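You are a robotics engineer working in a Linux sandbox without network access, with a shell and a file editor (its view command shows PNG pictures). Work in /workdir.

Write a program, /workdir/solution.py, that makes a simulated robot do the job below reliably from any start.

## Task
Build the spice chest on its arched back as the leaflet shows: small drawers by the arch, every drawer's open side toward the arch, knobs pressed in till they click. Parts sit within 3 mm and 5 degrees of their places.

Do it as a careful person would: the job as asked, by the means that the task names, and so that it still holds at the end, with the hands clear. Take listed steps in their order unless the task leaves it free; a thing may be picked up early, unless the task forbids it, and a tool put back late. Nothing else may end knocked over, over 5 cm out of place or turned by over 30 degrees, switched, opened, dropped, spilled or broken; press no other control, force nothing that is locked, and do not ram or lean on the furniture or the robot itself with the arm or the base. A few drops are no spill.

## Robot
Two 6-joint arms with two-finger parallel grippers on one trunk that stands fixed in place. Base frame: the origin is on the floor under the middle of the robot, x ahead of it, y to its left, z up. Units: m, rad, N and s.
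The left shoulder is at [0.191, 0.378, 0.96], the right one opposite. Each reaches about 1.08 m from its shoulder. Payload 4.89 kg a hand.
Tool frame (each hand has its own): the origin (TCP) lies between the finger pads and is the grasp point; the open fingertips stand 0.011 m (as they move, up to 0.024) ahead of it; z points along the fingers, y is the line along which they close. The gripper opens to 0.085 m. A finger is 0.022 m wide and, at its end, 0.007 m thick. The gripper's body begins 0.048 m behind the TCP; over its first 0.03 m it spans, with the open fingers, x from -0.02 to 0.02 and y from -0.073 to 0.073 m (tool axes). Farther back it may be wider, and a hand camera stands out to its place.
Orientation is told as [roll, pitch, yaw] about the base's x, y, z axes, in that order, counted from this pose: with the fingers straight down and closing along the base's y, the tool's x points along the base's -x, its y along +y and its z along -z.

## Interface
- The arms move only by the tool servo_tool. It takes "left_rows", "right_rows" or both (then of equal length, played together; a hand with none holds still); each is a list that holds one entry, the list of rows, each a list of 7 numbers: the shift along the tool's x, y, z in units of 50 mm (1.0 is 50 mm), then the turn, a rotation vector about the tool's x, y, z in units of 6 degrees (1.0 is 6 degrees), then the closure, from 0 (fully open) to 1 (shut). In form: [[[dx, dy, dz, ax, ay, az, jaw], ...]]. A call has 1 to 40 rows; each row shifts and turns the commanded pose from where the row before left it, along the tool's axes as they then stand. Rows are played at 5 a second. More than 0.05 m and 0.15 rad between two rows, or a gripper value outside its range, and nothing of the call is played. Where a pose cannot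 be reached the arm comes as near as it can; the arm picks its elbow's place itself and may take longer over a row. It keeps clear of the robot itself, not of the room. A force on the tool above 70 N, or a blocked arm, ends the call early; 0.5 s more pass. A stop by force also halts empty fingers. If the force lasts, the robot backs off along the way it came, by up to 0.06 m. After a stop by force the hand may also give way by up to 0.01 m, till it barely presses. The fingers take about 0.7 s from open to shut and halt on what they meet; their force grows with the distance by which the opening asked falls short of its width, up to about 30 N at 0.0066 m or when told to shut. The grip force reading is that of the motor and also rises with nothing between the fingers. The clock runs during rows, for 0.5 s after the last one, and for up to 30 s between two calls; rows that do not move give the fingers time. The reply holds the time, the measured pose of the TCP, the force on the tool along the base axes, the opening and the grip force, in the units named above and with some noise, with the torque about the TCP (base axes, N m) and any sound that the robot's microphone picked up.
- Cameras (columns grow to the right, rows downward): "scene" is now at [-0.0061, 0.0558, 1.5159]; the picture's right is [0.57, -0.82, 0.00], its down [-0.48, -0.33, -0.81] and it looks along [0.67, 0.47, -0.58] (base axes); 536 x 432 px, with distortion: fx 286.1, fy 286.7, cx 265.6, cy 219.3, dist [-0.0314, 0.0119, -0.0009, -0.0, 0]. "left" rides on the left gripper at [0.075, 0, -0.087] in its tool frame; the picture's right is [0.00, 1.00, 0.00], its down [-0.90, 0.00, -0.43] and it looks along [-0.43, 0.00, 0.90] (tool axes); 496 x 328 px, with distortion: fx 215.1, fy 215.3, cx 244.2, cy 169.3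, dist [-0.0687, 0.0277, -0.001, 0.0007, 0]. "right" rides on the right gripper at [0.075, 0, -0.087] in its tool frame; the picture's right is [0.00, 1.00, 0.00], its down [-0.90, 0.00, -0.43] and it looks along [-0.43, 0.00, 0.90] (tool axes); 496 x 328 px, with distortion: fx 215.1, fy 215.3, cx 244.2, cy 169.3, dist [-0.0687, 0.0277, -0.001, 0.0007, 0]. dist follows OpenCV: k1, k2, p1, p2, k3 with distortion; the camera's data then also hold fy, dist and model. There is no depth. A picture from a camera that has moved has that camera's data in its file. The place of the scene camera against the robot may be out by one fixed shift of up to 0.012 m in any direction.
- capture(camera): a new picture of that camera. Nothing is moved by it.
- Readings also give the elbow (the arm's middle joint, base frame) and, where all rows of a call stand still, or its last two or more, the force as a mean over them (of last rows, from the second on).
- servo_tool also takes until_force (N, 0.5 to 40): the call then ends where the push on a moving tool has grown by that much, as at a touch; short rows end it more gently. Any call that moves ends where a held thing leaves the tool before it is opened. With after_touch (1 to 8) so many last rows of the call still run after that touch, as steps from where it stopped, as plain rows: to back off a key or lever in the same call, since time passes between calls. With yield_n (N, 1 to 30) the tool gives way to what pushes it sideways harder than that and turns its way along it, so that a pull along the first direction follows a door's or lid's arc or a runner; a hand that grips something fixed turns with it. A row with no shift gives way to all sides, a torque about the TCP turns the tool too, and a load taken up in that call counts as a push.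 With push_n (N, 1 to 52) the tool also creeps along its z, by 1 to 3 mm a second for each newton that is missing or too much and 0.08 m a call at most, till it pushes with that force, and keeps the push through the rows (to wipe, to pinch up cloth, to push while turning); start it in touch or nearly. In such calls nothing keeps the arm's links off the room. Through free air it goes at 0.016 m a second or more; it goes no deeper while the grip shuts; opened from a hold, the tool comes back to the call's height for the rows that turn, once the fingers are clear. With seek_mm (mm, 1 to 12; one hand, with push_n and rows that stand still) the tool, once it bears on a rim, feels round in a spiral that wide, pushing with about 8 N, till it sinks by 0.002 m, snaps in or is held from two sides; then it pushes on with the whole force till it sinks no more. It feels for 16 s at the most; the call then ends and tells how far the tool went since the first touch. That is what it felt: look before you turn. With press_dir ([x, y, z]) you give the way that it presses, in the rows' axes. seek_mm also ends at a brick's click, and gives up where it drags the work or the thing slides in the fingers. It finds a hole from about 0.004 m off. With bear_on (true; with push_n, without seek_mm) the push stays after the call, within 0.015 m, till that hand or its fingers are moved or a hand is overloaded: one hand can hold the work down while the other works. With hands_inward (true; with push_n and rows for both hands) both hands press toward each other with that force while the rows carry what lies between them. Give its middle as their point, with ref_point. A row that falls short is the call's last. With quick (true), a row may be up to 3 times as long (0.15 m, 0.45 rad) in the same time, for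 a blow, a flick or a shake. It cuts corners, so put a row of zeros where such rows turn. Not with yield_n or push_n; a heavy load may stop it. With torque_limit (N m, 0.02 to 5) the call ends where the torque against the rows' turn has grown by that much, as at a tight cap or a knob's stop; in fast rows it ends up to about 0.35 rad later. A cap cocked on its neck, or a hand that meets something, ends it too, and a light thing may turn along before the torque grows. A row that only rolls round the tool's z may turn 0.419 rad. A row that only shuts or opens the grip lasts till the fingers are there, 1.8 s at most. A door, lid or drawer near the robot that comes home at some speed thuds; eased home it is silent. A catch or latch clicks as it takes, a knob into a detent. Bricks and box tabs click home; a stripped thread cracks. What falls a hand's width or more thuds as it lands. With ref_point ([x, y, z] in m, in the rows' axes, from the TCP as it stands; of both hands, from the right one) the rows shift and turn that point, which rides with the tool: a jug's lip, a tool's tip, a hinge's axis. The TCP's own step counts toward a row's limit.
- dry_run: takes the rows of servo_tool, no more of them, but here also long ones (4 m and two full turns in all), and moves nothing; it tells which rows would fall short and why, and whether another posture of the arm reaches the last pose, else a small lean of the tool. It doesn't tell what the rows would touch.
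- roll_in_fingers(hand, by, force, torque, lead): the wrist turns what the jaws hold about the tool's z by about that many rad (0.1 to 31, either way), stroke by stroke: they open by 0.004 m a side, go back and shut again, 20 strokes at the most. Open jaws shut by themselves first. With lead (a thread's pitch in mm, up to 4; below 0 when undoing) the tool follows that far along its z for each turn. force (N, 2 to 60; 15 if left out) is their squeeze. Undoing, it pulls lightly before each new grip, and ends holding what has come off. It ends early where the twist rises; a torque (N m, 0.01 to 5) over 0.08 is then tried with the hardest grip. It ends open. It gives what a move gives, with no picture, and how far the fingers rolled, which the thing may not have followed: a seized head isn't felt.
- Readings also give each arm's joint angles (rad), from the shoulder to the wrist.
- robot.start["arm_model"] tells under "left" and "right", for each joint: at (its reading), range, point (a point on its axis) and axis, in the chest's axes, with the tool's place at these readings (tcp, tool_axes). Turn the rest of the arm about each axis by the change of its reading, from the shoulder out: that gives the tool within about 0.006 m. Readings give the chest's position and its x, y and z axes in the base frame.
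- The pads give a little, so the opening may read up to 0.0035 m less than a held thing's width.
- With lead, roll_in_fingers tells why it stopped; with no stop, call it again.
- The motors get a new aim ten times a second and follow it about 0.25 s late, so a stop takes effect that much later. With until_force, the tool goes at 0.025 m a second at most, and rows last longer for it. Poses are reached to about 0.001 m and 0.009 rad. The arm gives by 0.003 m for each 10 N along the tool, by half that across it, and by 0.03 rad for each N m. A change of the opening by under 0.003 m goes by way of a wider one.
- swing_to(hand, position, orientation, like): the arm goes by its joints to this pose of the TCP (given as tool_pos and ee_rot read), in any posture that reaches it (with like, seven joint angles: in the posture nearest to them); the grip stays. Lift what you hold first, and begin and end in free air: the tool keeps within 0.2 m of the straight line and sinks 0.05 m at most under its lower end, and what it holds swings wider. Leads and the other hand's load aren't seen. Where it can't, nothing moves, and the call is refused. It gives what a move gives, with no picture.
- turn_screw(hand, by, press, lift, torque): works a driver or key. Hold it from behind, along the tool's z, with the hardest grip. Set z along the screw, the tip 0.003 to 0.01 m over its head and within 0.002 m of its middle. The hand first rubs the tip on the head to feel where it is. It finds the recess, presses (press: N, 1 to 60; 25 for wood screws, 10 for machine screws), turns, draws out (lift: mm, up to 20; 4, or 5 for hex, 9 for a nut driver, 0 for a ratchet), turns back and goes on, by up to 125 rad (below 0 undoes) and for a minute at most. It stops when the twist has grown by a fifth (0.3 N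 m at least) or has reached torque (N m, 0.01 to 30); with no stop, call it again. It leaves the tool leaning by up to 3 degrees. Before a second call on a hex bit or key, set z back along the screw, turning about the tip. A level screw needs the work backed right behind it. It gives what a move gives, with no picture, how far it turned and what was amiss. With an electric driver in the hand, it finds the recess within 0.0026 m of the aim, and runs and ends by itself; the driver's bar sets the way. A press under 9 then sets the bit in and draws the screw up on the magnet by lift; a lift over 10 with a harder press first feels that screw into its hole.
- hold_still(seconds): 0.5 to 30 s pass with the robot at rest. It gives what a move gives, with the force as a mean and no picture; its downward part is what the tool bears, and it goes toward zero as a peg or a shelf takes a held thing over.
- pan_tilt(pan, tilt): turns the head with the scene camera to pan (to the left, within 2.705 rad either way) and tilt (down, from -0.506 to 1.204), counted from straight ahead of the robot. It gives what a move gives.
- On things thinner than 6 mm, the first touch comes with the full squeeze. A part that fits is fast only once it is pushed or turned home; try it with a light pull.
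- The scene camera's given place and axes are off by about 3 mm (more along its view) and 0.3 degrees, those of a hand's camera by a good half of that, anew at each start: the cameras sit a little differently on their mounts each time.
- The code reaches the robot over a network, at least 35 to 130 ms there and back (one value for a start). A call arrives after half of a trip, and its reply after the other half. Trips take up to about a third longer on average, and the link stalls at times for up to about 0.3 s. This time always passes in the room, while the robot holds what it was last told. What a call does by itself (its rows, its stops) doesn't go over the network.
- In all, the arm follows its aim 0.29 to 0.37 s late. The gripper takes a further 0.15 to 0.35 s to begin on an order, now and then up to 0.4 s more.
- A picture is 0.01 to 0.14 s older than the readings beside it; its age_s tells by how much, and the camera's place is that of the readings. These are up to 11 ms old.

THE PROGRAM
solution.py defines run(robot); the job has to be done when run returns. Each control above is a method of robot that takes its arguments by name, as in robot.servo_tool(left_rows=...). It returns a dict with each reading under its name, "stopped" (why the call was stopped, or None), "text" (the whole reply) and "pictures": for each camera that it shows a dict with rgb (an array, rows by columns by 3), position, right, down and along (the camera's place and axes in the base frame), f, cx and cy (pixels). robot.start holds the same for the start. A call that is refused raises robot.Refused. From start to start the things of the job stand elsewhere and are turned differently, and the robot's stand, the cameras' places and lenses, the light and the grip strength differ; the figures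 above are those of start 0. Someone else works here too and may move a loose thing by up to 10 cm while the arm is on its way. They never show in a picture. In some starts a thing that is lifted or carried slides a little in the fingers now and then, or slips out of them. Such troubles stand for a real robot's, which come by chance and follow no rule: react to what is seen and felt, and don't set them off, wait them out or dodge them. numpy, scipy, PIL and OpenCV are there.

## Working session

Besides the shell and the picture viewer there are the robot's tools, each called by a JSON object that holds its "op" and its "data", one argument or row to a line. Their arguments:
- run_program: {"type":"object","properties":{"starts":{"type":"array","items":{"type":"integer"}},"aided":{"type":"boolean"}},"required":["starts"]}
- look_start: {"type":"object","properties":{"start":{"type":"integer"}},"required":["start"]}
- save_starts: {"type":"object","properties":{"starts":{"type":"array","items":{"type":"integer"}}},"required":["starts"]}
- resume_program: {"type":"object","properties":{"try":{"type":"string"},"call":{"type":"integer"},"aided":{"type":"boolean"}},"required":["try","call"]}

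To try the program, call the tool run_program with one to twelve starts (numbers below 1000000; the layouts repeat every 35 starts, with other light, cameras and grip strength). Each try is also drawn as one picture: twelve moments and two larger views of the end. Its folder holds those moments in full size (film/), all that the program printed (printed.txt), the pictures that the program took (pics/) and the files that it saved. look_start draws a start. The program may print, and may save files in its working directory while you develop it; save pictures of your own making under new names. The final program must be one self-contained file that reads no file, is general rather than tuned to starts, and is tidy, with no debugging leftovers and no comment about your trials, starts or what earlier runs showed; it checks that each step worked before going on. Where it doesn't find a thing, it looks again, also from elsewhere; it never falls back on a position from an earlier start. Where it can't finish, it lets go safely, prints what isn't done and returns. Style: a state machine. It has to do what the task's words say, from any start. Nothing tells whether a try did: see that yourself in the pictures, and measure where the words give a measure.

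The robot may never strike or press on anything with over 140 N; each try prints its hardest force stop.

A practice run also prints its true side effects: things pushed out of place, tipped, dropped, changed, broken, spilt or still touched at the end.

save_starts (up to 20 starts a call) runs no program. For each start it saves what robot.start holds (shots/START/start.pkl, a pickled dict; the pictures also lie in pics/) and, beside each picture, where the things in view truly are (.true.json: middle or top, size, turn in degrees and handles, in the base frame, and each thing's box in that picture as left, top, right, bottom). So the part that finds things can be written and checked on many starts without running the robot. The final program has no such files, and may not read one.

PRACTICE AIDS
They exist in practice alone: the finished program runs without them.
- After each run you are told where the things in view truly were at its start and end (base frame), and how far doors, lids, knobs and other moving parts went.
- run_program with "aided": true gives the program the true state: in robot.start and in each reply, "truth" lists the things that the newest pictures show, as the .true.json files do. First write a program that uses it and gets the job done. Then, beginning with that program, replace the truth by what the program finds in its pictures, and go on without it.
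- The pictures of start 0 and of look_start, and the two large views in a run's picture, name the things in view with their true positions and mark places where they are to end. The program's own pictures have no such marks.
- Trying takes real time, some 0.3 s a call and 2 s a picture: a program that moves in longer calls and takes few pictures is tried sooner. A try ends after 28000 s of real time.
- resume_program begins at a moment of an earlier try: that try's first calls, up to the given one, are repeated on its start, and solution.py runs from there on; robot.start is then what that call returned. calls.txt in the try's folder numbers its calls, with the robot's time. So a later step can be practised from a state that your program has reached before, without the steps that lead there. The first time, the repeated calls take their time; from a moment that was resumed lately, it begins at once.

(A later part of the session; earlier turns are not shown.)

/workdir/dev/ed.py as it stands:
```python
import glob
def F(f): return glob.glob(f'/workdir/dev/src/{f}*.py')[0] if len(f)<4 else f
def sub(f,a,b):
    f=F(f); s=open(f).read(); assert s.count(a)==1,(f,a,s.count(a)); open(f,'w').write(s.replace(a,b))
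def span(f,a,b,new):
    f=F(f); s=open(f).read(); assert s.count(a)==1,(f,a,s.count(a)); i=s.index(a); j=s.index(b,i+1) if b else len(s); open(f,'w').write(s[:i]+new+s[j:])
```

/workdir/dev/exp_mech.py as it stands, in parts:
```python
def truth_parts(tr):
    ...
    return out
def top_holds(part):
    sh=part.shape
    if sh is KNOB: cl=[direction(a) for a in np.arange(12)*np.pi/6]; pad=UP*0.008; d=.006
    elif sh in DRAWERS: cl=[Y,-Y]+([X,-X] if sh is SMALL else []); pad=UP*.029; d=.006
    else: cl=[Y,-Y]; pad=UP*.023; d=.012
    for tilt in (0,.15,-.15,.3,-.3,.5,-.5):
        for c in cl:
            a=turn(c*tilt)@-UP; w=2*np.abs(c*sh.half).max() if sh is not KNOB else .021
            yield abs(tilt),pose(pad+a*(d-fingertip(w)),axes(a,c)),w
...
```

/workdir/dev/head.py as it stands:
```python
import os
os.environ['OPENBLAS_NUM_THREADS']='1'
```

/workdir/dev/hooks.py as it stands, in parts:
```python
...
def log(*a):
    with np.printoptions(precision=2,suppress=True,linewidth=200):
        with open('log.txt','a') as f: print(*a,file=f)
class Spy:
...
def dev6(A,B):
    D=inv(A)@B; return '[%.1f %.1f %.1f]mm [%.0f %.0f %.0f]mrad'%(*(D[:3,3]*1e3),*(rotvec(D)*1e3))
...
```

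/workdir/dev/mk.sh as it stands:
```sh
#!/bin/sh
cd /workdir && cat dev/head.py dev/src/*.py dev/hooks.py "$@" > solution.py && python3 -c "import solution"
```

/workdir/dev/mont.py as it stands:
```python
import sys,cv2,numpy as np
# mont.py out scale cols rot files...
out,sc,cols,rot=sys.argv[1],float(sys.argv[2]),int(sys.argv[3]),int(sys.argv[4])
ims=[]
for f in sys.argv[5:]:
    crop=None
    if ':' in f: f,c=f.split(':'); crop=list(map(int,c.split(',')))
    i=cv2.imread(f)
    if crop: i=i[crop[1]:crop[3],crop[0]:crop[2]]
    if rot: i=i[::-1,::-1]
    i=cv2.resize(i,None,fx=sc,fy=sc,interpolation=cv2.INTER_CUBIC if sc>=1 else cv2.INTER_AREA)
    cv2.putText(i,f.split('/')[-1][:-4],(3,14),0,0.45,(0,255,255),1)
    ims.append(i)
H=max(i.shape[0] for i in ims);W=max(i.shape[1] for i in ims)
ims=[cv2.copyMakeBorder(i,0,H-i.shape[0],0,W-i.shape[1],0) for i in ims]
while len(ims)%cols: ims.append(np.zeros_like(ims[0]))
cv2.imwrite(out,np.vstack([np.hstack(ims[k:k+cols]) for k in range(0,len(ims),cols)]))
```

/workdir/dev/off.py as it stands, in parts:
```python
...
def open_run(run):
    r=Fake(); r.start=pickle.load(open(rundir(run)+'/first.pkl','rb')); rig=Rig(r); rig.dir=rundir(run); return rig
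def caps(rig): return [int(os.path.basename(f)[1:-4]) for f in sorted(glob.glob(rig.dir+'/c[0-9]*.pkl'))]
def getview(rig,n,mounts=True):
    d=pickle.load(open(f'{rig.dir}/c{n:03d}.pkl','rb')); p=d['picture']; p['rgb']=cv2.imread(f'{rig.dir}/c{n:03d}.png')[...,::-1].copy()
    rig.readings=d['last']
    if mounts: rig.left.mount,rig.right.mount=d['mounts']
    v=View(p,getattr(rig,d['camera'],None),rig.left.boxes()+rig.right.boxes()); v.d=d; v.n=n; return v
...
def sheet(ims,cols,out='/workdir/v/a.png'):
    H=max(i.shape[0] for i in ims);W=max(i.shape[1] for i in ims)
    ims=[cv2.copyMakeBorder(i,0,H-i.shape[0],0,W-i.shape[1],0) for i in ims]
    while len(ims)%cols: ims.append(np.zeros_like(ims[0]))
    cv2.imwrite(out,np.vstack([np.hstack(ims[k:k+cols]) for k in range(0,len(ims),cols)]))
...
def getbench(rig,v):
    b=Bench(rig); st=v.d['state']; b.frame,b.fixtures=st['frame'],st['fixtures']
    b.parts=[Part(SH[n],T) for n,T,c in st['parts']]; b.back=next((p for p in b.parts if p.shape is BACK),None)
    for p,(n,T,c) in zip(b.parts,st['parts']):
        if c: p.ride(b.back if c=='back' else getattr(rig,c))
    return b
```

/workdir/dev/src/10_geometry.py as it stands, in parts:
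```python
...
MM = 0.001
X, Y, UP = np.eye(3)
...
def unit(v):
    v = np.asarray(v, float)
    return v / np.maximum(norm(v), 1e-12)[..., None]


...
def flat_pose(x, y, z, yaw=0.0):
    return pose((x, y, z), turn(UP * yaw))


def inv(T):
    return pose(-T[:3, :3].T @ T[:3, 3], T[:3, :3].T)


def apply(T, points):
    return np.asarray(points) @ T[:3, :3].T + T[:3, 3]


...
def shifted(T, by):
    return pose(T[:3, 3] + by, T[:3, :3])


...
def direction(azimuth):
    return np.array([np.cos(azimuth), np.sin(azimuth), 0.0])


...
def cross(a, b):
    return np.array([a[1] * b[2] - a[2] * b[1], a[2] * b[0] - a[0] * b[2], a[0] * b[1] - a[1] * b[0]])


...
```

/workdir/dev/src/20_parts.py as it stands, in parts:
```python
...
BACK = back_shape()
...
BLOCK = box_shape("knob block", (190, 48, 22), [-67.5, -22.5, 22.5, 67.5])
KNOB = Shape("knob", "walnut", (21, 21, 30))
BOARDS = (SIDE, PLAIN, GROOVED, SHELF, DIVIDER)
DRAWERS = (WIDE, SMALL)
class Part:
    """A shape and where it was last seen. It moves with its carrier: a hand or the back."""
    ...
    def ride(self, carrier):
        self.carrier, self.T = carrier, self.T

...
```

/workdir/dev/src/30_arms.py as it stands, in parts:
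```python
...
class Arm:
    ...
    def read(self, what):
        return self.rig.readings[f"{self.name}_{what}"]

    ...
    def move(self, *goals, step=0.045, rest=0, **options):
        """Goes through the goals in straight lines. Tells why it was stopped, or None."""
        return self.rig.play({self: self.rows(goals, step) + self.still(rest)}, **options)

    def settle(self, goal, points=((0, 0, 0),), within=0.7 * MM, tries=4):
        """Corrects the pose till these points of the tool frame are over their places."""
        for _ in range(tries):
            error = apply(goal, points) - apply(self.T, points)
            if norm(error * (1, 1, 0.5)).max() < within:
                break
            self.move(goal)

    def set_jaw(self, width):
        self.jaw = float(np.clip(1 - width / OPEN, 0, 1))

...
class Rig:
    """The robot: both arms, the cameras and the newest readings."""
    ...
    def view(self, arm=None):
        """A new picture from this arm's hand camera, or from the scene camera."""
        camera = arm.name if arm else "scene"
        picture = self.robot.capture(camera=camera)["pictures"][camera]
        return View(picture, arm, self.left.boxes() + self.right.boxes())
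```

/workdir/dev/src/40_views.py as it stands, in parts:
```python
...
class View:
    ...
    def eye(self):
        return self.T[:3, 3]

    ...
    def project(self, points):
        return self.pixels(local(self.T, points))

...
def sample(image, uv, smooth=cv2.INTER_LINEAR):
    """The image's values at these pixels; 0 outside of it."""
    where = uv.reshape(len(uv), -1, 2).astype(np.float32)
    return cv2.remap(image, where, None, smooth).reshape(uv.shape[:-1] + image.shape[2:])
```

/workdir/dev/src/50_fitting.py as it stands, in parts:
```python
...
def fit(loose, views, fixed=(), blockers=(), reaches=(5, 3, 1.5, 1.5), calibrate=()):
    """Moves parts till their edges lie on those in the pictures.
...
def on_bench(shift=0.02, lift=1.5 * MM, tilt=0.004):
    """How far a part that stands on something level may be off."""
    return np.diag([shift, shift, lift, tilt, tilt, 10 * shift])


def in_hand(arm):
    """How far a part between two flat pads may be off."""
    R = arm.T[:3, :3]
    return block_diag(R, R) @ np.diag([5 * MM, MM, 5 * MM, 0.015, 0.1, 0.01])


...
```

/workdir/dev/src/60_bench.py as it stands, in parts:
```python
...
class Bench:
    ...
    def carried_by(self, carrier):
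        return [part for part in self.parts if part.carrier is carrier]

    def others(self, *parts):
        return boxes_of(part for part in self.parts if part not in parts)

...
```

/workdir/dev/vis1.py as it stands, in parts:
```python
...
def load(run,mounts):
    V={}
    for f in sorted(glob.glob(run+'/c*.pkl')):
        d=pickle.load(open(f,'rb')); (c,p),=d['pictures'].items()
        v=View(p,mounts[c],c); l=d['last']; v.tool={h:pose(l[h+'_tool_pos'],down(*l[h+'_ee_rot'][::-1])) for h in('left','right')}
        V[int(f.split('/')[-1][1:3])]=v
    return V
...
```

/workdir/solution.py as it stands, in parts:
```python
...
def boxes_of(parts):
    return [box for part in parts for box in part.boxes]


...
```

```bash
cd /workdir && grep -E '^(==|pre|held|before|down|seek|push|after)|left the tool' runs/012_start25/log.txt | sed 's/array//g; s/  */ /g' | cut -c1-150 | sed -n 17,45p; grep -n -B1 -A1 snap runs/012_start10/log.txt | cut -c1-220; grep -A60 '== side -0.1' runs/012_start25/log.txt | grep -E "capture|=="
```

```text
seek [0.0 -1.0 0.2]mm [0 2 2]mrad t: 125.7
down [0.1 -1.0 0.2]mm [-2 2 1]mrad [-0.9, 0.7, 3.6] [-0.01, 0.07, -0.02]
push [0.3 -0.7 0.1]mm [-2 2 1]mrad [-3.5, 2.7, 20.4] [0.08, 0.28, 0.0]
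after [-0.4 -0.3 -0.8]mm [-7 1 -2]mrad chest [-0.8 -0.1 0.7]mm [1 -0 4]mrad (np.float32(0.83659756), 335)
===== plain dovetailed board 0 -0.062
pre [-0.2 0.2 -0.1]mm [-0 -0 -1]mrad (np.float32(0.81972975), 132)
held [0.0 0.1 0.7]mm [6 2 2]mrad chest [0.1 -0.5 -0.3]mm [-1 3 -0]mrad [([ 0.32, 46. ]), ([ 0.86, 112. ]), ([ 0.69, 127. ]), ([ 0.89, 164. ])]
before [0.4 -0.4 74.2]mm [3 2 1]mrad
held [-0.3 -0.3 0.1]mm [1 -1 -6]mrad chest [-0.2 -0.2 0.2]mm [0 1 -0]mrad [([ 0.4, 48. ]), ([ 0.85, 116. ]), ([ 0.87, 77. ]), ([ 0.81, 87. ])]
before [-0.2 -0.5 73.6]mm [4 0 4]mrad
down [0.2 -0.1 65.9]mm [-0 3 6]mrad [0.1, -0.5, -0.7] [0.0, 0.04, 0.02]
down [0.4 0.2 29.5]mm [-0 -7 4]mrad [-0.3, 0.0, -1.7] [-0.02, -0.08, -0.05]
down [-0.1 -1.0 22.1]mm [-0 -2 4]mrad [0.4, 1.1, -2.4] [0.02, -0.22, -0.06]
push [0.9 -1.0 17.9]mm [-3 1 5]mrad [1.6, 0.9, 17.2] [-0.01, 0.36, 0.0]
after [0.6 -1.2 1.0]mm [-32 -36 5]mrad chest [-0.2 -1.4 0.9]mm [0 1 -1]mrad (np.float32(0.5173489), 360)
===== grooved dovetailed board 0 0.062
pre [-0.2 -0.1 -0.2]mm [0 -1 -2]mrad (np.float32(0.90534794), 147)
held [0.1 0.1 0.5]mm [-3 2 4]mrad chest [-0.0 -0.6 0.8]mm [-3 1 -4]mrad [([ 0.51, 50. ]), ([ 0.86, 154. ]), ([ 0.4, 60. ]), ([ 0.28, 78. ])]
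before [0.0 0.2 74.4]mm [-0 3 -1]mrad
held [-0.2 -0.1 -0.1]mm [1 -4 2]mrad chest [0.1 0.2 0.3]mm [-4 2 5]mrad [([ 0.51, 50. ]), ([ 0.87, 157. ]), ([ 0.32, 62. ]), ([ 0.31, 78. ])]
before [0.5 0.6 73.9]mm [-3 -1 -3]mrad
down [-0.2 0.4 67.9]mm [-3 8 -5]mrad [-0.5, 0.7, -0.4] [0.03, 0.04, -0.02]
seek [1.8 -2.2 26.2]mm [4 27 15]mrad t: 198.4
down [1.3 -2.0 25.0]mm [1 32 15]mrad [-3.1, -0.1, 0.1] [0.22, -0.24, -0.08]
down [0.9 -2.1 24.0]mm [1 38 13]mrad [-0.7, -0.8, 0.8] [0.08, -0.26, -0.04]
push [1.1 -2.3 22.2]mm [1 41 14]mrad [-5.2, 1.2, 17.9] [0.15, -0.14, -0.05]
after [0.5 -1.1 1.7]mm [-5 -0 -8]mrad chest [0.4 0.7 -0.2]mm [1 -2 17]mrad (np.float32(0.5827767), 427)
===== shelf 0 0
pre [-0.7 0.3 0.5]mm [0 -2 -2]mrad (np.float32(0.8958333), 139)
452-before [0.3 0.1 14.5]mm [1 -2 -6]mrad
453:  #336 t466.3 r680 Rx5 [0.6923,0.0624,0.8497] [-0.003,-0.003,0.124] F[-0.9,-0.1,3.4] w0.0202 {'until_force': 6}  {'heard': 'snap'}
454-down [0.1 0.4 -0.4]mm [2 -3 -6]mrad [-0.9, -0.1, 3.4] [-0.08, 0.02, -0.01]
--
495-  #369 capture left
496:  #370 t513.3 r762 Rx3 [0.7539,0.0709,0.851] [0.005,0.009,0.136] F[-0.66,-0.22,4.69] w0.0205 {'push_n': 8, 'seek_mm': 3, 'press_dir': [-0.004999979166692708, -0.013999367677229695, 0.9998895028516753]} stopped in row
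497-seek [-0.1 0.4 1.3]mm [-3 -3 -3]mrad t: 513.3
===== side -0.1 0
  #54 capture left
  #61 capture right
  #62 capture left
  #66 capture left
  #67 capture right
  #72 capture right
  #76 capture right
  #79 capture left
  #80 capture right
===== plain dovetailed board 0 -0.062
  #82 capture left
  #89 capture right
```

```bash
cd /workdir && grep -A45 '== plain' runs/012_start25/log.txt | grep -E "capture|==" | tr '\n' ' '; grep -A45 '== plain' runs/012_start10/log.txt | grep -E "capture|==" | tr '\n' ' '; python3 dev/mont.py v/a.png 1.1 3 1 $(ls runs/012_start25/c{079,080,09*,10*}.png | head -9)
```

```text
===== plain dovetailed board 0 -0.062   #82 capture left   #89 capture right   #90 capture left   #92 capture left   #93 capture right   #97 capture right   #99 capture right   #101 capture right   #103 capture right   #106 capture left   #107 capture right ===== grooved dovetailed board 0 0.062   #109 capture left ===== plain dovetailed board 0 -0.062   #88 capture left   #96 capture right   #97 capture left   #102 capture left   #103 capture right   #106 capture right   #110 capture right 
```

View /workdir/v/a.png

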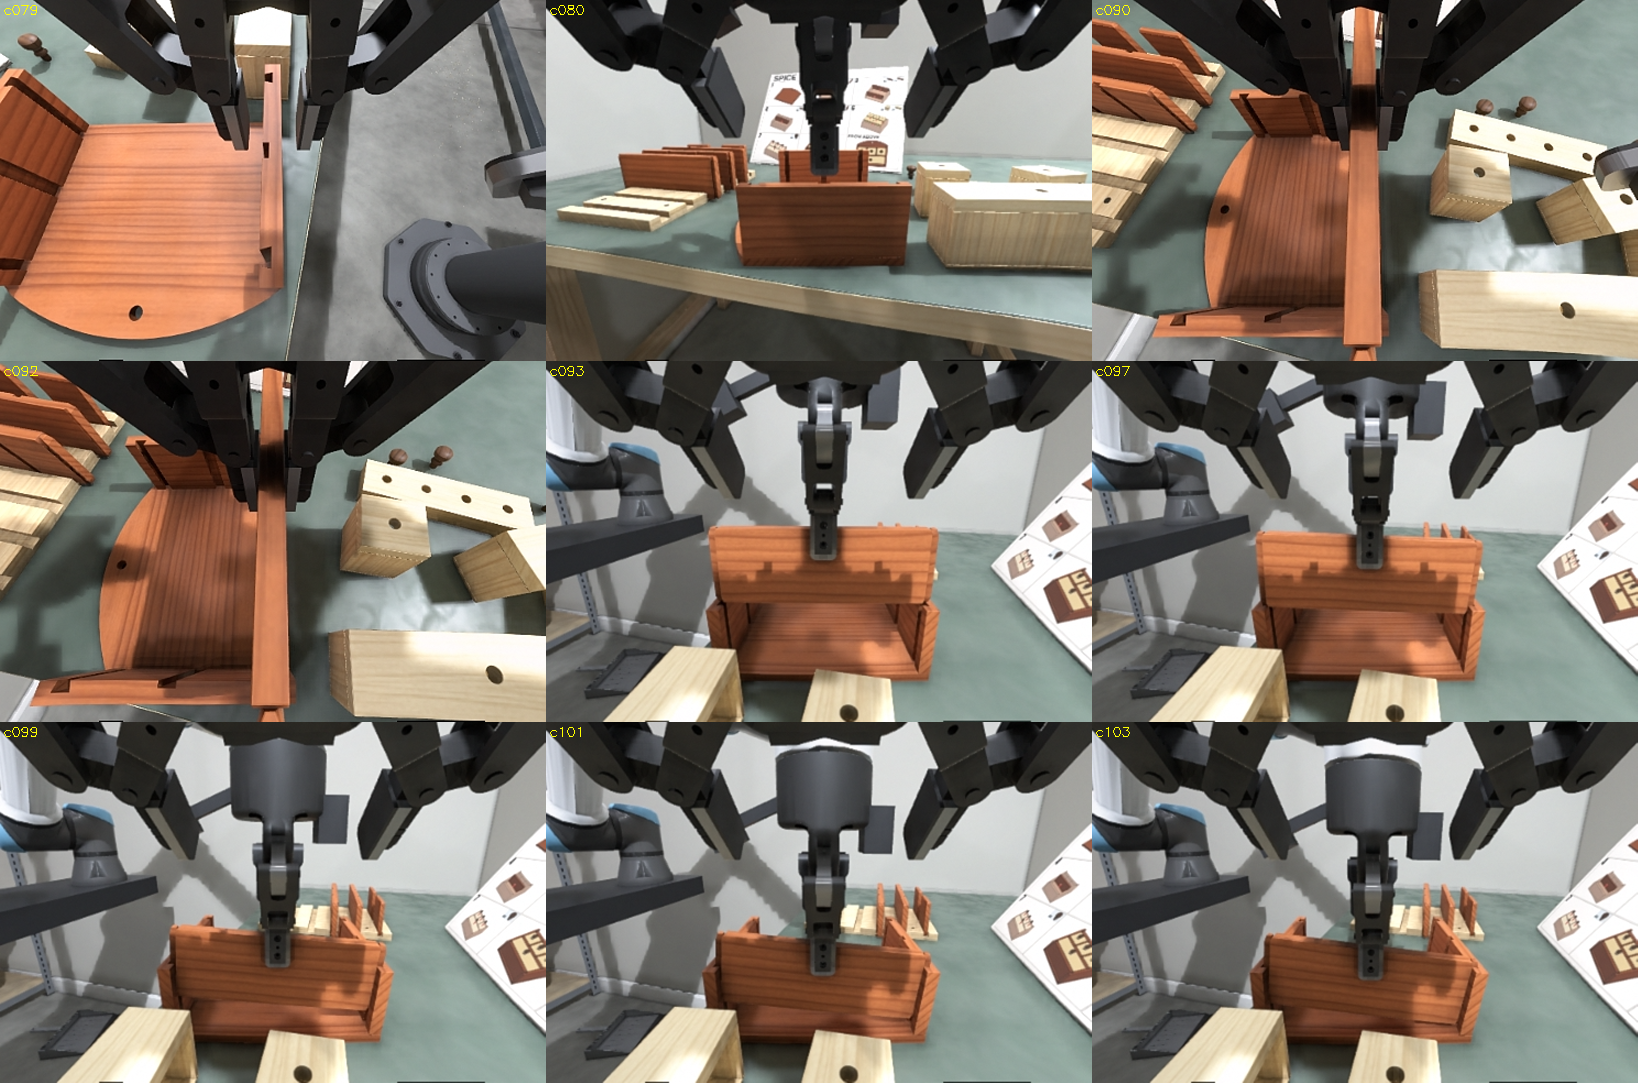

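```bash
cd /workdir && R=runs/012_start25; python3 dev/mont.py v/a.png 4 4 1 $R/c093.png:290,30,370,130 $R/c097.png:290,30,370,130 $R/c099.png:290,30,370,130 $R/c101.png:290,30,370,130 $R/c093.png:120,30,200,130 $R/c097.png:120,30,200,130 $R/c099.png:120,30,200,130 $R/c101.png:120,30,200,130
```

```text
(no output)
```

View /workdir/v/a.png

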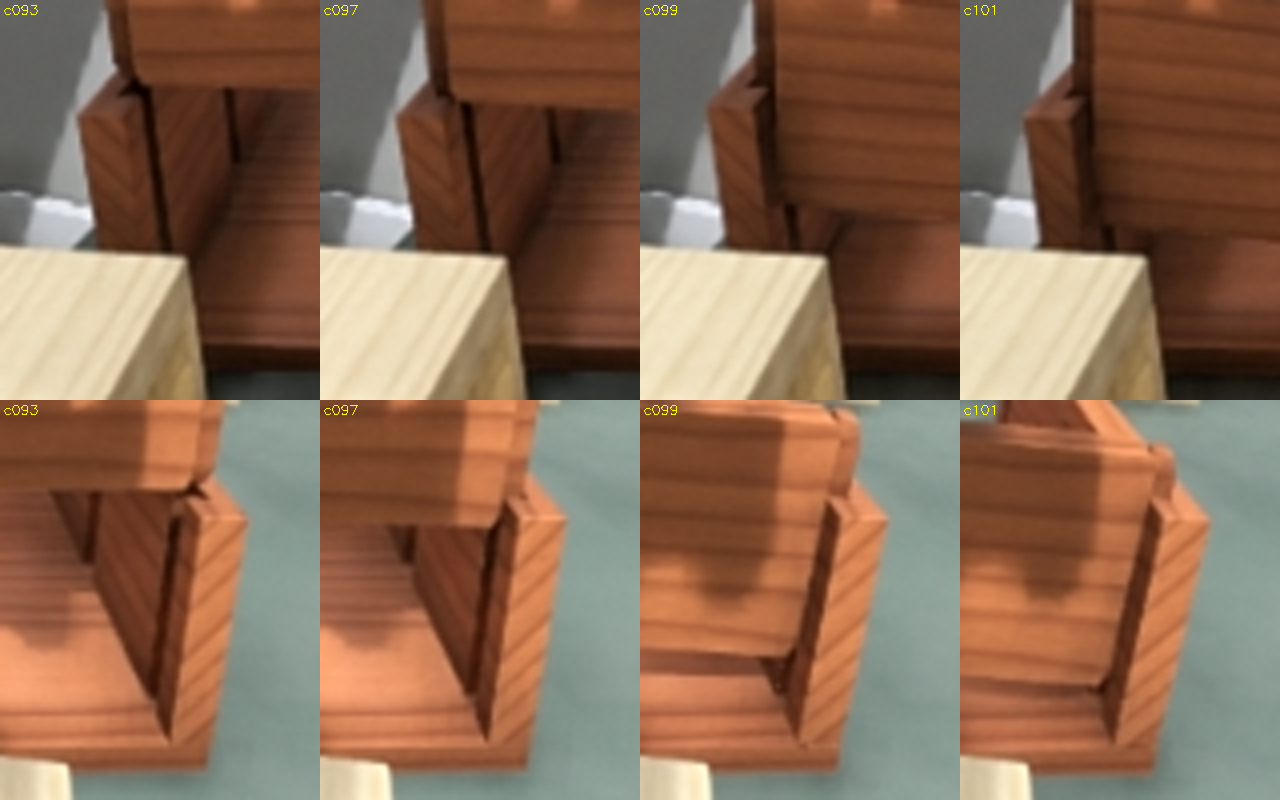

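```bash
cd /workdir && R=runs/008_start6; python3 dev/mont.py v/a.png 6 4 1 $R/c29_end.png:245,130,305,190 $R/c30_face.png:100,130,160,190 $R/c27_held.png:220,0,280,60 $R/c27_held.png:355,0,415,60 $R/c34_end.png:245,130,305,190 $R/c32_held.png:220,0,280,60 runs/012_start25/c092.png:220,0,280,60 $R/c21_held.png:220,70,280,130
```

```text
(no output)
```

View /workdir/v/a.png

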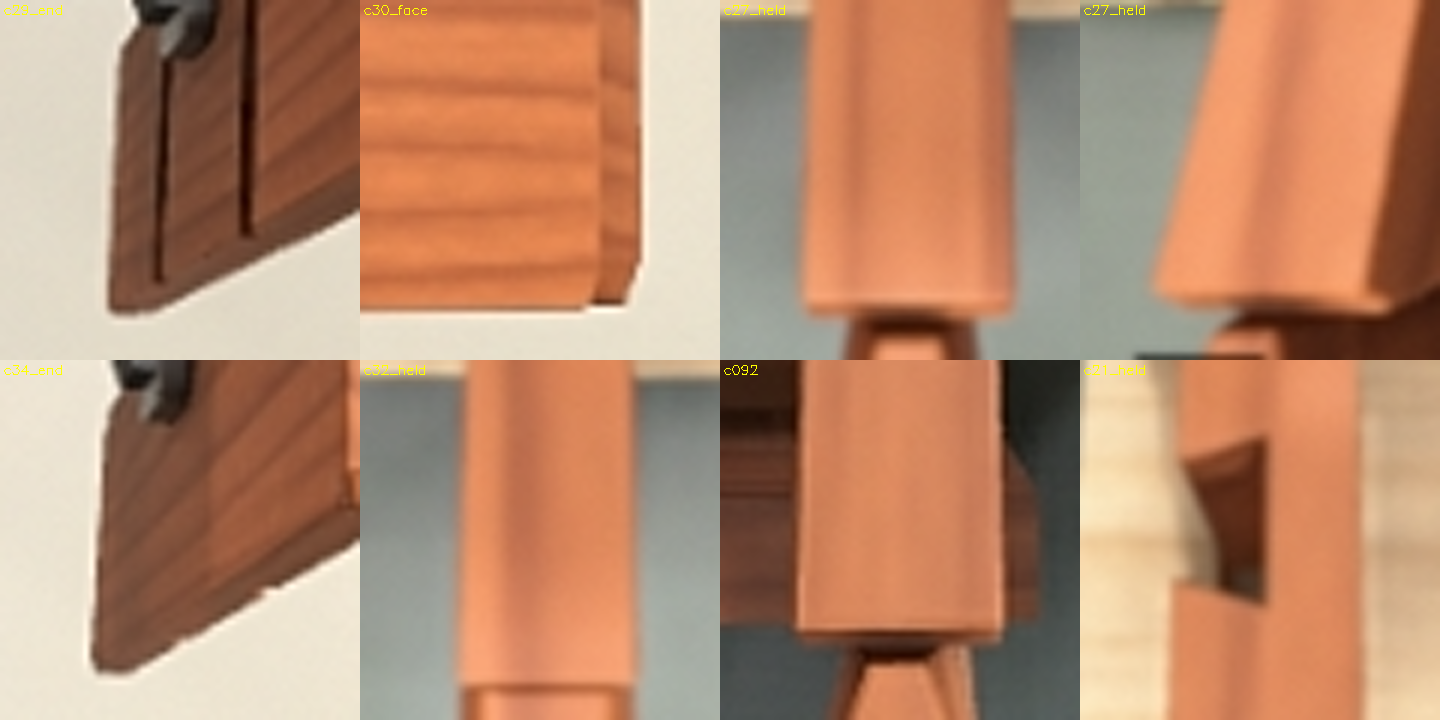

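```bash
cd /workdir && grep -E '^  #(9[1-6]) ' runs/012_start25/log.txt | cut -c1-140; cat >> dev/hooks.py <<'E'
def resume_bench(robot,run,n):
    d=pickle.load(open(f'/workdir/runs/{run}/c{n:03d}.pkl','rb')); first=pickle.load(open(f'/workdir/runs/{run}/first.pkl','rb'))
    robot.start={**first,**d['last'],**robot.start}
    robot=Spy(robot); rig=Rig(robot); rig.left.mount,rig.right.mount=d['mounts']
    SH={s.name:s for s in BOARDS+DRAWERS+(BACK,BLOCK,KNOB)}
    now=rig.readings; rig.readings=d['last']
    b=Bench(rig); st=d['state']; b.frame,b.fixtures=st['frame'],st['fixtures']
    b.parts=[Part(SH[n],T) for n,T,c in st['parts']]; b.back=next((p for p in b.parts if p.shape is BACK),None)
    for p,(n,T,c) in zip(b.parts,st['parts']):
        if c: p.ride(b.back if c=='back' else getattr(rig,c))
    rig.readings=now
    for a in rig.arms: a.set_jaw(0 if b.carried_by(a) else a.width)
    return b
E
cat > dev/exp_dove.py <<'E'
def run(robot):
    cv2.setNumThreads(1)
    b=resume_bench(robot,'012_start25',93); rig=b.rig; arm=rig.left; back=b.back; part=b.carried_by(arm)[0]; built=b.carried_by(back)
    P=flat_pose(0,-.062,.035); tool=lambda h,E=np.eye(4):shifted(back.T@P@E@inv(part.offset),UP*h); h=lambda:part.p[2]-(back.T@P)[2,3]
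    def see(n):
        v=[rig.view(arm),rig.view(arm.other)]; T0,B0=part.T,back.T; O=[p.offset for p in built]
        fit({back:on_bench(.003,.0005,.001),part:in_hand(arm),**{p:on_bench(.0005,.002,.02) for p in built}},v,[],b.others(back,part,*built),reaches=(6,3,1.5,1.5))
        log(n,'at',dev6(back.T@P,part.T),'slid',dev6(T0,part.T),'chest',dev6(B0,back.T),'sides',*[dev6(o,p.offset) for o,p in zip(O,built)])
        for o,p in zip(O,built): p.offset=o
    def dither(down,n,r,period=4):
        T=arm.T; return [shifted(T,-UP*down*(i+1)/n+(r if i<n-1 else 0)*direction(i*2*np.pi/period)) for i in range(n)]
    rng=np.random.default_rng(1)
    Es=[flat_pose(.0009,0,0),flat_pose(-.0009,0,0),flat_pose(0,.0009,0,.004),flat_pose(0,-.0009,0,-.004)]
    feet=apply(part.offset,[part.shape.half*(1,0,-1),part.shape.half*(-1,0,-1)])
    for mode in('plain','dither','push'):
      for E in Es:
        arm.move(tool(.073,E),step=.004); arm.settle(tool(.073,E),feet,within=.0006); log('==',mode,dev6(back.T@P,part.T))
        if mode=='plain': s=arm.move(shifted(arm.T,-UP*.02),step=.001,until_force=2.5)
        if mode=='dither': s=arm.move(*dither(.02,28,.0008),until_force=3)
        if mode=='push':
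            s=arm.move(shifted(arm.T,-UP*.008),step=.001,until_force=1.5); log('  touch',h(),bool(s))
            s=arm.move(*dither(0,8,.001),push_n=2)
        see(' stop' if s else ' through')
        arm.move(*dither(h()-.074,int((.074-h())/.002)+2,.0005)); see('    out')
E
dev/mk.sh dev/exp_dove.py
```

```text
  #91 t151.5 r189 Lx2 [0.7317,0.0211,0.8923] [-0.007,0.009,0.209] F[0.2,0.3,-1.0] w0.0119   
  #92 capture left
  #93 capture right
  #94 t152.7 r193 Lx1 [0.7308,0.0211,0.8922] [-0.016,0.011,0.209] F[0.2,0.0,-0.7] w0.0119   
  #95 t153.7 r194 Lx1 [0.7314,0.021,0.8917] [-0.007,0.009,0.218] F[-0.4,0.9,-1.9] w0.0119   
  #96 t155.3 r196 Lx19 [0.7318,0.0216,0.884] [-0.011,0.012,0.22] F[0.1,-0.5,-0.7] w0.0119 {'until_force': 6} stopped in row 5 (left hand): t
```

{"op": "resume_program", "data": {
  "try": "012_start25",
  "call": 94
}}

```text
start 25: the program ran to its end; ended at 282 s after 109 calls; force stops 0; side effects: sc bottom is still touched; picture: runs/013_start25/film.png
truly, at the start (base frame, m): arched chest back middle [0.761, 0.101, 0.75], turned 12.0 degrees; chest side middle [0.655, 0.362, 0.781], turned -180.0 degrees; chest side middle [0.7, 0.362, 0.781], turned -180.0 degrees; plain dovetailed board middle [0.745, 0.362, 0.781], turned -90.0 degrees; grooved dovetailed board middle [0.79, 0.362, 0.781], turned -90.0 degrees; chest shelf board middle [0.835, 0.362, 0.781], turned -90.0 degrees; chest divider middle [0.88, 0.407, 0.781], turned 0.0 degrees; chest divider middle [0.88, 0.317, 0.781], turned 0.0 degrees; wide spice drawer middle [0.669, -0.139, 0.775], turned -81.0 degrees; small spice drawer middle [0.767, -0.074, 0.775], turned -88.0 degrees; small spice drawer middle [0.768, -0.204, 0.775], turned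 112.0 degrees; small spice drawer middle [0.741, -0.283, 0.775], turned 175.0 degrees; walnut drawer knob middle [0.951, -0.062, 0.755], turned -140.0 degrees; walnut drawer knob middle [0.892, -0.1, 0.755], turned 21.0 degrees; walnut drawer knob middle [0.911, -0.158, 0.755], turned 33.0 degrees; walnut drawer knob middle [0.872, -0.293, 0.755], turned -127.0 degrees
truly, at the end (base frame, m): arched chest back middle [0.713, 0.101, 0.75], turned 12.0 degrees; chest side middle [0.815, 0.105, 0.784], turned -168.0 degrees; chest side middle [0.619, 0.064, 0.784], turned 12.0 degrees; plain dovetailed board middle [0.73, 0.024, 0.857], turned 12.0 degrees; grooved dovetailed board middle [0.79, 0.362, 0.781], turned -90.0 degrees; chest shelf board middle [0.835, 0.362, 0.781], turned -90.0 degrees; chest divider middle [0.88, 0.407, 0.781], turned 0.0 degrees; chest divider middle [0.88, 0.317, 0.781], turned 0.0 degrees; wide spice drawer middle [0.669, -0.139, 0.775], turned -81.0 degrees; small spice drawer middle [0.767, -0.074, 0.775], turned -88.0 degrees; small spice drawer middle [0.768, -0.204, 0.775], turned 112.0 degrees; small spice drawer middle [0.741, -0.283, 0.775], turned 175.0 degrees; walnut drawer knob middle [0.892, -0.1, 0.755], turned 21.0 degrees; walnut drawer knob middle [0.911, -0.158, 0.755], turned 33.0 degrees; walnut drawer knob middle [0.872, -0.293, 0.755], turned -127.0 degrees; knob block middle [0.85, -0.156, 0.751], turned -95.0 degrees
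```

```bash
cd /workdir && ls runs | tail -2; grep -v '^  #' runs/013*/log.txt | sed 's/mm//g; s/mrad//g; s/-0\.0/0/g; s/0\././g' | cut -c1-200
```

```text
012_start25
013_start25
== plain [1.1 -.5 72.7] [3 4 1]
 through at [-.1 .2 5.6] [2 6 -3] slid [.3 .0 -1.0] [-1 4 -5] chest [-.2 .1 .2] [0 -0 -1] sides [-.2 -.3 -.9] [-1 -4 3] [-.6 -.2 -.6] [-1 8 -1]
    out at [.3 -.4 75.0] [-2 8 2] slid [.0 .0 .2] [-5 2 3] chest [.3 .3 -.2] [0 -0 -1] sides [-.1 -.4 -.6] [-0 -3 1] [-.6 -.4 -.2] [-4 7 1]
== plain [-1.0 -.3 73.8] [-2 -1 3]
 through at [-.3 .1 52.7] [-2 -3 2] slid [.1 .3 -.1] [1 -2 0] chest [-.2 -.1 -.1] [0 -0 2] sides [-.3 -.3 -.6] [-2 -3 1] [-.4 -.4 0] [2 9 2]
    out at [-.2 -.2 74.6] [-2 0 5] slid [.1 0 .4] [0 3 1] chest [.0 .8 -.7] [0 -0 -3] sides [-.3 -.7 -.3] [1 -1 2] [.1 -.4 .3] [-2 6 4]
== plain [-.1 .8 73.4] [-2 0 5]
 through at [.4 1.6 51.5] [11 -1 7] slid [0 .2 -.7] [8 -3 -1] chest [-.5 -.1 .6] [0 0 -1] sides [.1 -.1 .1] [-4 -5 2] [-.5 .1 -.1] [-2 6 3]
    out at [.1 -.3 74.9] [9 -4 2] slid [-.2 -.5 .9] [-5 -1 -2] chest [.5 .8 -.4] [0 -0 2] sides [.0 -.3 -.1] [-1 -2 -3] [-.3 -.3 .3] [-4 5 1]
== plain [.3 -.8 73.1] [-2 -2 -8]
 stop at [.9 -1.0 68.8] [-2 -6 -0] slid [.2 .4 -.6] [-1 3 3] chest [-.1 -.2 -.1] [0 0 -2] sides [-.1 -.4 -.1] [3 -5 -1] [-.2 -.3 .3] [-3 7 2]
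    out at [.0 -.9 74.1] [-7 0 0] slid [0 -.1 .1] [-4 -3 1] chest [.1 .2 -.2] [0 0 0] sides [0 -.4 0] [-1 -0 -1] [-.2 -.3 .5] [-3 8 3]
== dither [.5 .1 73.7] [-7 0 0]
 through at [1.0 1.1 53.8] [4 1 -1] slid [.0 .0 -.1] [11 -0 -3] chest [-.1 -.1 .5] [0 0 -0] sides [-.2 -.4 0] [5 -3 2] [-.7 -.1 .0] [-3 4 2]
    out at [1.0 .3 74.7] [3 -0 2] slid [-.1 0 -.1] [-1 1 -1] chest [.5 .8 -.7] [0 -0 -5] sides [-.1 -.3 -.1] [1 -2 2] [.1 -.6 .5] [-2 7 6]
== dither [-1.0 .5 73.2] [3 -0 2]
 through at [-.4 1.6 52.4] [10 -3 0] slid [-.3 0 .1] [7 -3 -3] chest [-.5 -.1 .6] [0 -0 -2] sides [.2 .0 .2] [-2 -3 0] [-.4 -.1 -.2] [-0 2 -2]
    out at [-1.4 -.1 73.9] [7 -8 -4] slid [-.3 -.3 .2] [-4 -5 -5] chest [.2 .7 -.6] [0 -0 -1] sides [.1 -.1 .1] [-1 -0 -2] [.3 -.4 .7] [-3 7 0]
== dither [.3 .7 73.3] [-1 1 5]
 through at [.5 1.6 52.7] [3 3 -5] slid [.1 .1 -.4] [4 1 -0] chest [-.2 .1 .7] [0 0 2] sides [.1 -.2 0] [5 -2 2] [-.6 0 -.1] [-10 0 -2]
    out at [1.3 1.0 74.1] [6 -3 -5] slid [-.1 .1 .1] [2 -3 0] chest [.2 .4 -.3] [0 -0 -1] sides [.0 -.3 -.1] [0 -0 -0] [-.1 -.3 .4] [-3 6 5]
== dither [.1 -.9 73.6] [6 -3 -5]
 stop at [-.1 -.8 68.7] [-1 -14 -6] slid [-.2 0 -.4] [-4 -1 1] chest [.2 .0 .0] [0 0 1] sides [-.2 -.3 0] [0 -3 -1] [-.1 -.2 .4] [-12 7 4]
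    out at [-.2 -.9 72.9] [-6 4 -2] slid [.9 .4 .2] [-1 8 5] chest [-.4 -.4 -.2] [0 -0 1] sides [-.1 -.3 -.2] [-0 1 0] [-.3 -.4 .1] [-3 7 3]
== push [1.1 .3 72.5] [-6 4 -1]
  touch .06974561897010179 True
 through at [1.3 .1 68.3] [-6 4 -0] slid [-.1 -.1 -.3] [-2 -0 2] chest [.1 .4 .1] [0 -0 0] sides [-.2 -.4 -.2] [-2 -1 1] [0 -.3 -.3] [-1 -1 2]
    out at [.6 .5 74.6] [-14 5 1] slid [.0 -.2 .6] [-7 2 2] chest [.1 .1 -.1] [0 0 0] sides [-.1 -.4 -.1] [-0 0 1] [-.1 -.4 .4] [-5 7 2]
== push [-1.2 .3 73.6] [5 2 -5]
  touch .06455790046724796 False
 through at [-.6 .7 58.3] [3 -1 -5] slid [-.3 -.3 -.1] [-2 0 -3] chest [-.2 -.7 .5] [0 -0 -2] sides [-.2 -.3 .2] [-3 -4 -0] [-.6 -.3 .2] [5 4 1]
    out at [-.9 -.1 73.5] [3 1 -6] slid [0 0 .7] [0 0 -1] chest [.1 .6 -.3] [-0 -0 1] sides [-.2 -.5 -.1] [-1 -0 -2] [-.3 -.4 .6] [-6 5 -1]
== push [.2 .8 73.4] [3 1 3]
  touch .06545280791439201 False
 through at [.3 1.4 58.6] [14 -4 -1] slid [-.3 .1 -.2] [12 -5 -4] chest [-.1 -.6 .3] [0 -0 -0] sides [.3 -.1 -.1] [-1 -2 1] [-.5 0 .2] [-4 3 -0]
    out at [.1 -.4 75.2] [15 -5 -4] slid [0 0 -.3] [0 -2 -3] chest [.1 1.2 -.9] [-0 -0 -1] sides [-.1 -.4 .1] [0 1 0] [.2 -.5 1.1] [-6 8 1]
== push [.2 -.7 72.6] [-1 -5 -3]
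  touch .06482642409198947 False
 through at [0 0 57.9] [1 -5 -7] slid [.1 .1 0] [3 1 0] chest [.0 -.7 .4] [0 0 2] sides [-.3 -.4 .0] [0 0 -0] [.1 -.3 .6] [-4 6 1]
    out at [.6 -.1 74.0] [-1 -6 -9] slid [0 -.2 .4] [-1 -1 -3] chest [-.2 .0 .1] [0 0 1] sides [-.2 -.5 -.2] [0 0 -0] [0 -.4 .4] [-4 6 2]
```

```bash
cd /workdir && grep -A60 '== knob 0 -0' runs/012_start10/log.txt | grep -E "capture|==" | tr -s ' \n' ' '; R=runs/012_start10; python3 dev/mont.py v/a.png 1 3 1 $(ls $R/c3{2,3,4}*.png | head -9)
```

```text
===== knob 0 -0.0305 #316 capture right #324 capture left #326 capture left #329 capture left #330 capture right #333 capture right #334 capture left #338 capture left #346 capture right #347 capture left ===== knob 0 0.0305 #349 capture right #356 capture left #358 capture left #362 capture left #363 capture right 
```

View /workdir/v/a.png

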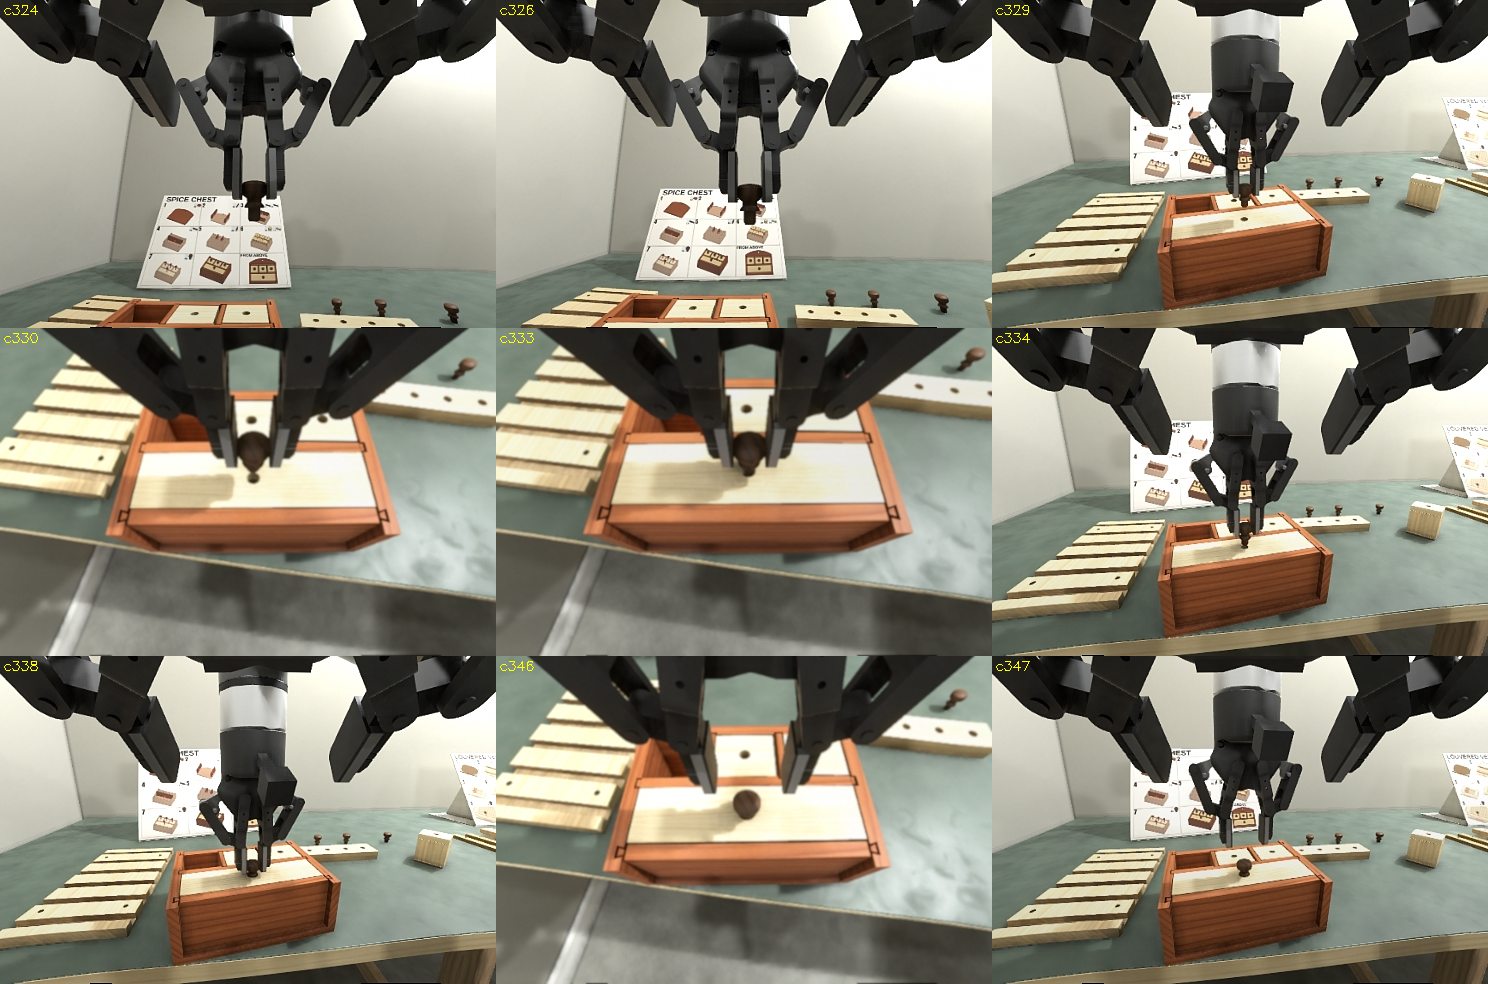

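```bash
cd /workdir && python3 - <<'E'
exec(open('dev/off.py').read())
rig=open_run('012_start10'); ims=[]
for n in (324,356,358,347):
    v=getview(rig,n); b=getbench(rig,v); k=[p for p in b.parts if p.shape is KNOB and p.carrier][-1 if n!=347 else 0]
    k=([p for p in b.parts if p.carrier is rig.right] or [k])[0]
    side=unit(cross(UP,v.eye-k.p)); t=np.arange(-20,20,.1)*MM
    P=k.p+t[None,:,None]*side-t[:,None,None]*UP
    im=sample(v.rgb,v.project(P),cv2.INTER_CUBIC); im=(np.clip(im/255,0,1)**.55*255).astype(np.uint8)[...,::-1].copy()
    for g in range(0,400,50): im[g,::4]=(255,255,0); im[::4,g]=(255,255,0)
    ims.append(im); print(np.degrees(np.arcsin(unit(v.eye-k.p)[2])))
sheet(ims,4)
E
```

```text
-2.9619303754691404
-2.6912164583763176
0.5090090466491726
29.254338488934543
```

View /workdir/v/a.png

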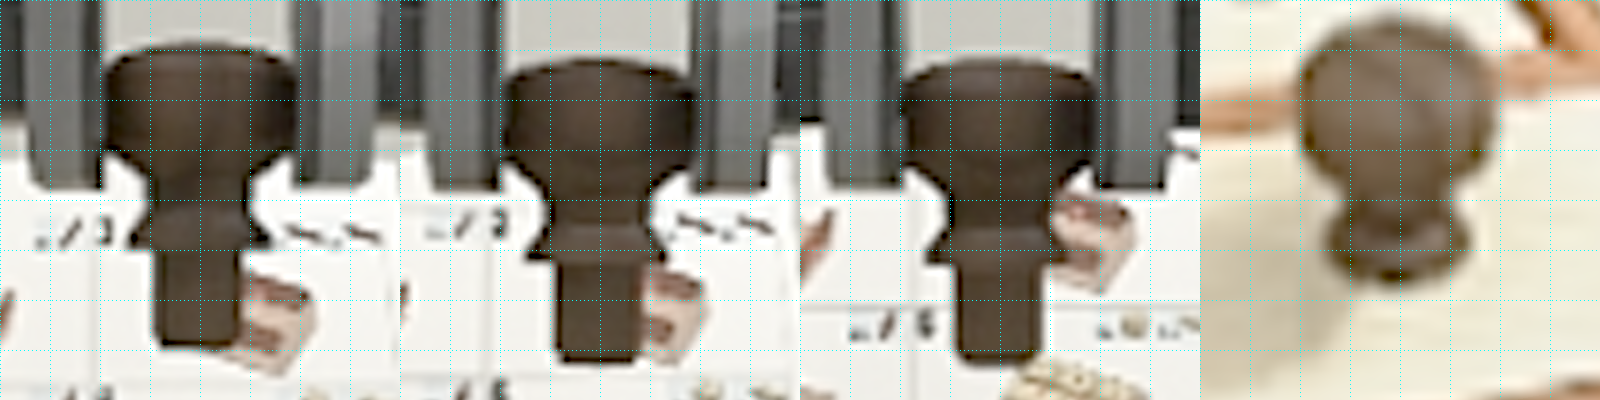

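```bash
cd /workdir
python3 - <<'E'
exec(open('dev/off.py').read()); s=open('dev/exp_mech.py').read(); exec(s[:s.index('def top_holds')])
op,cl=[],[]
for r in (0,4,12,29):
    rig=open_run(f'009_start{r}'); vs=[getview(rig,n) for n in caps(rig)]
    ps=truth_parts(sum((v.d['truth'] for v in vs),[])); vs=[v for v in vs if v.arm is rig.right]
    ds=[p for p in ps if p.shape in DRAWERS]
    fit({p:on_bench(.002) for p in ds},vs,blockers=boxes_of([p for p in ps if p not in ds]),calibrate=[rig.right])
    for p in ds:
        for v in vs:
            for sg in(1,-1):
                c=apply(p.T,(0,sg*.025,0)); f=unit(v.eye-c)@p.T[:3,1]*sg
                if f<.2: continue
                x,z=np.meshgrid(np.arange(-32,32,.6),np.arange(40,-40,-.6)); P=apply(p.T,np.stack([x,0*x+25*sg,z],-1)*MM); uv=v.project(P)
                if sample(v.free,uv).mean()<.8: continue
                im=sample(v.rgb,uv).astype(np.uint8)[...,::-1].copy(); cv2.putText(im,'%.2f'%f,(2,12),0,.4,(255,0,0)); (op if sg>0 else cl).append(im)
print(len(op),len(cl)); sheet(op[:28]+cl[:28],14)
E
```

```text
14 7
```

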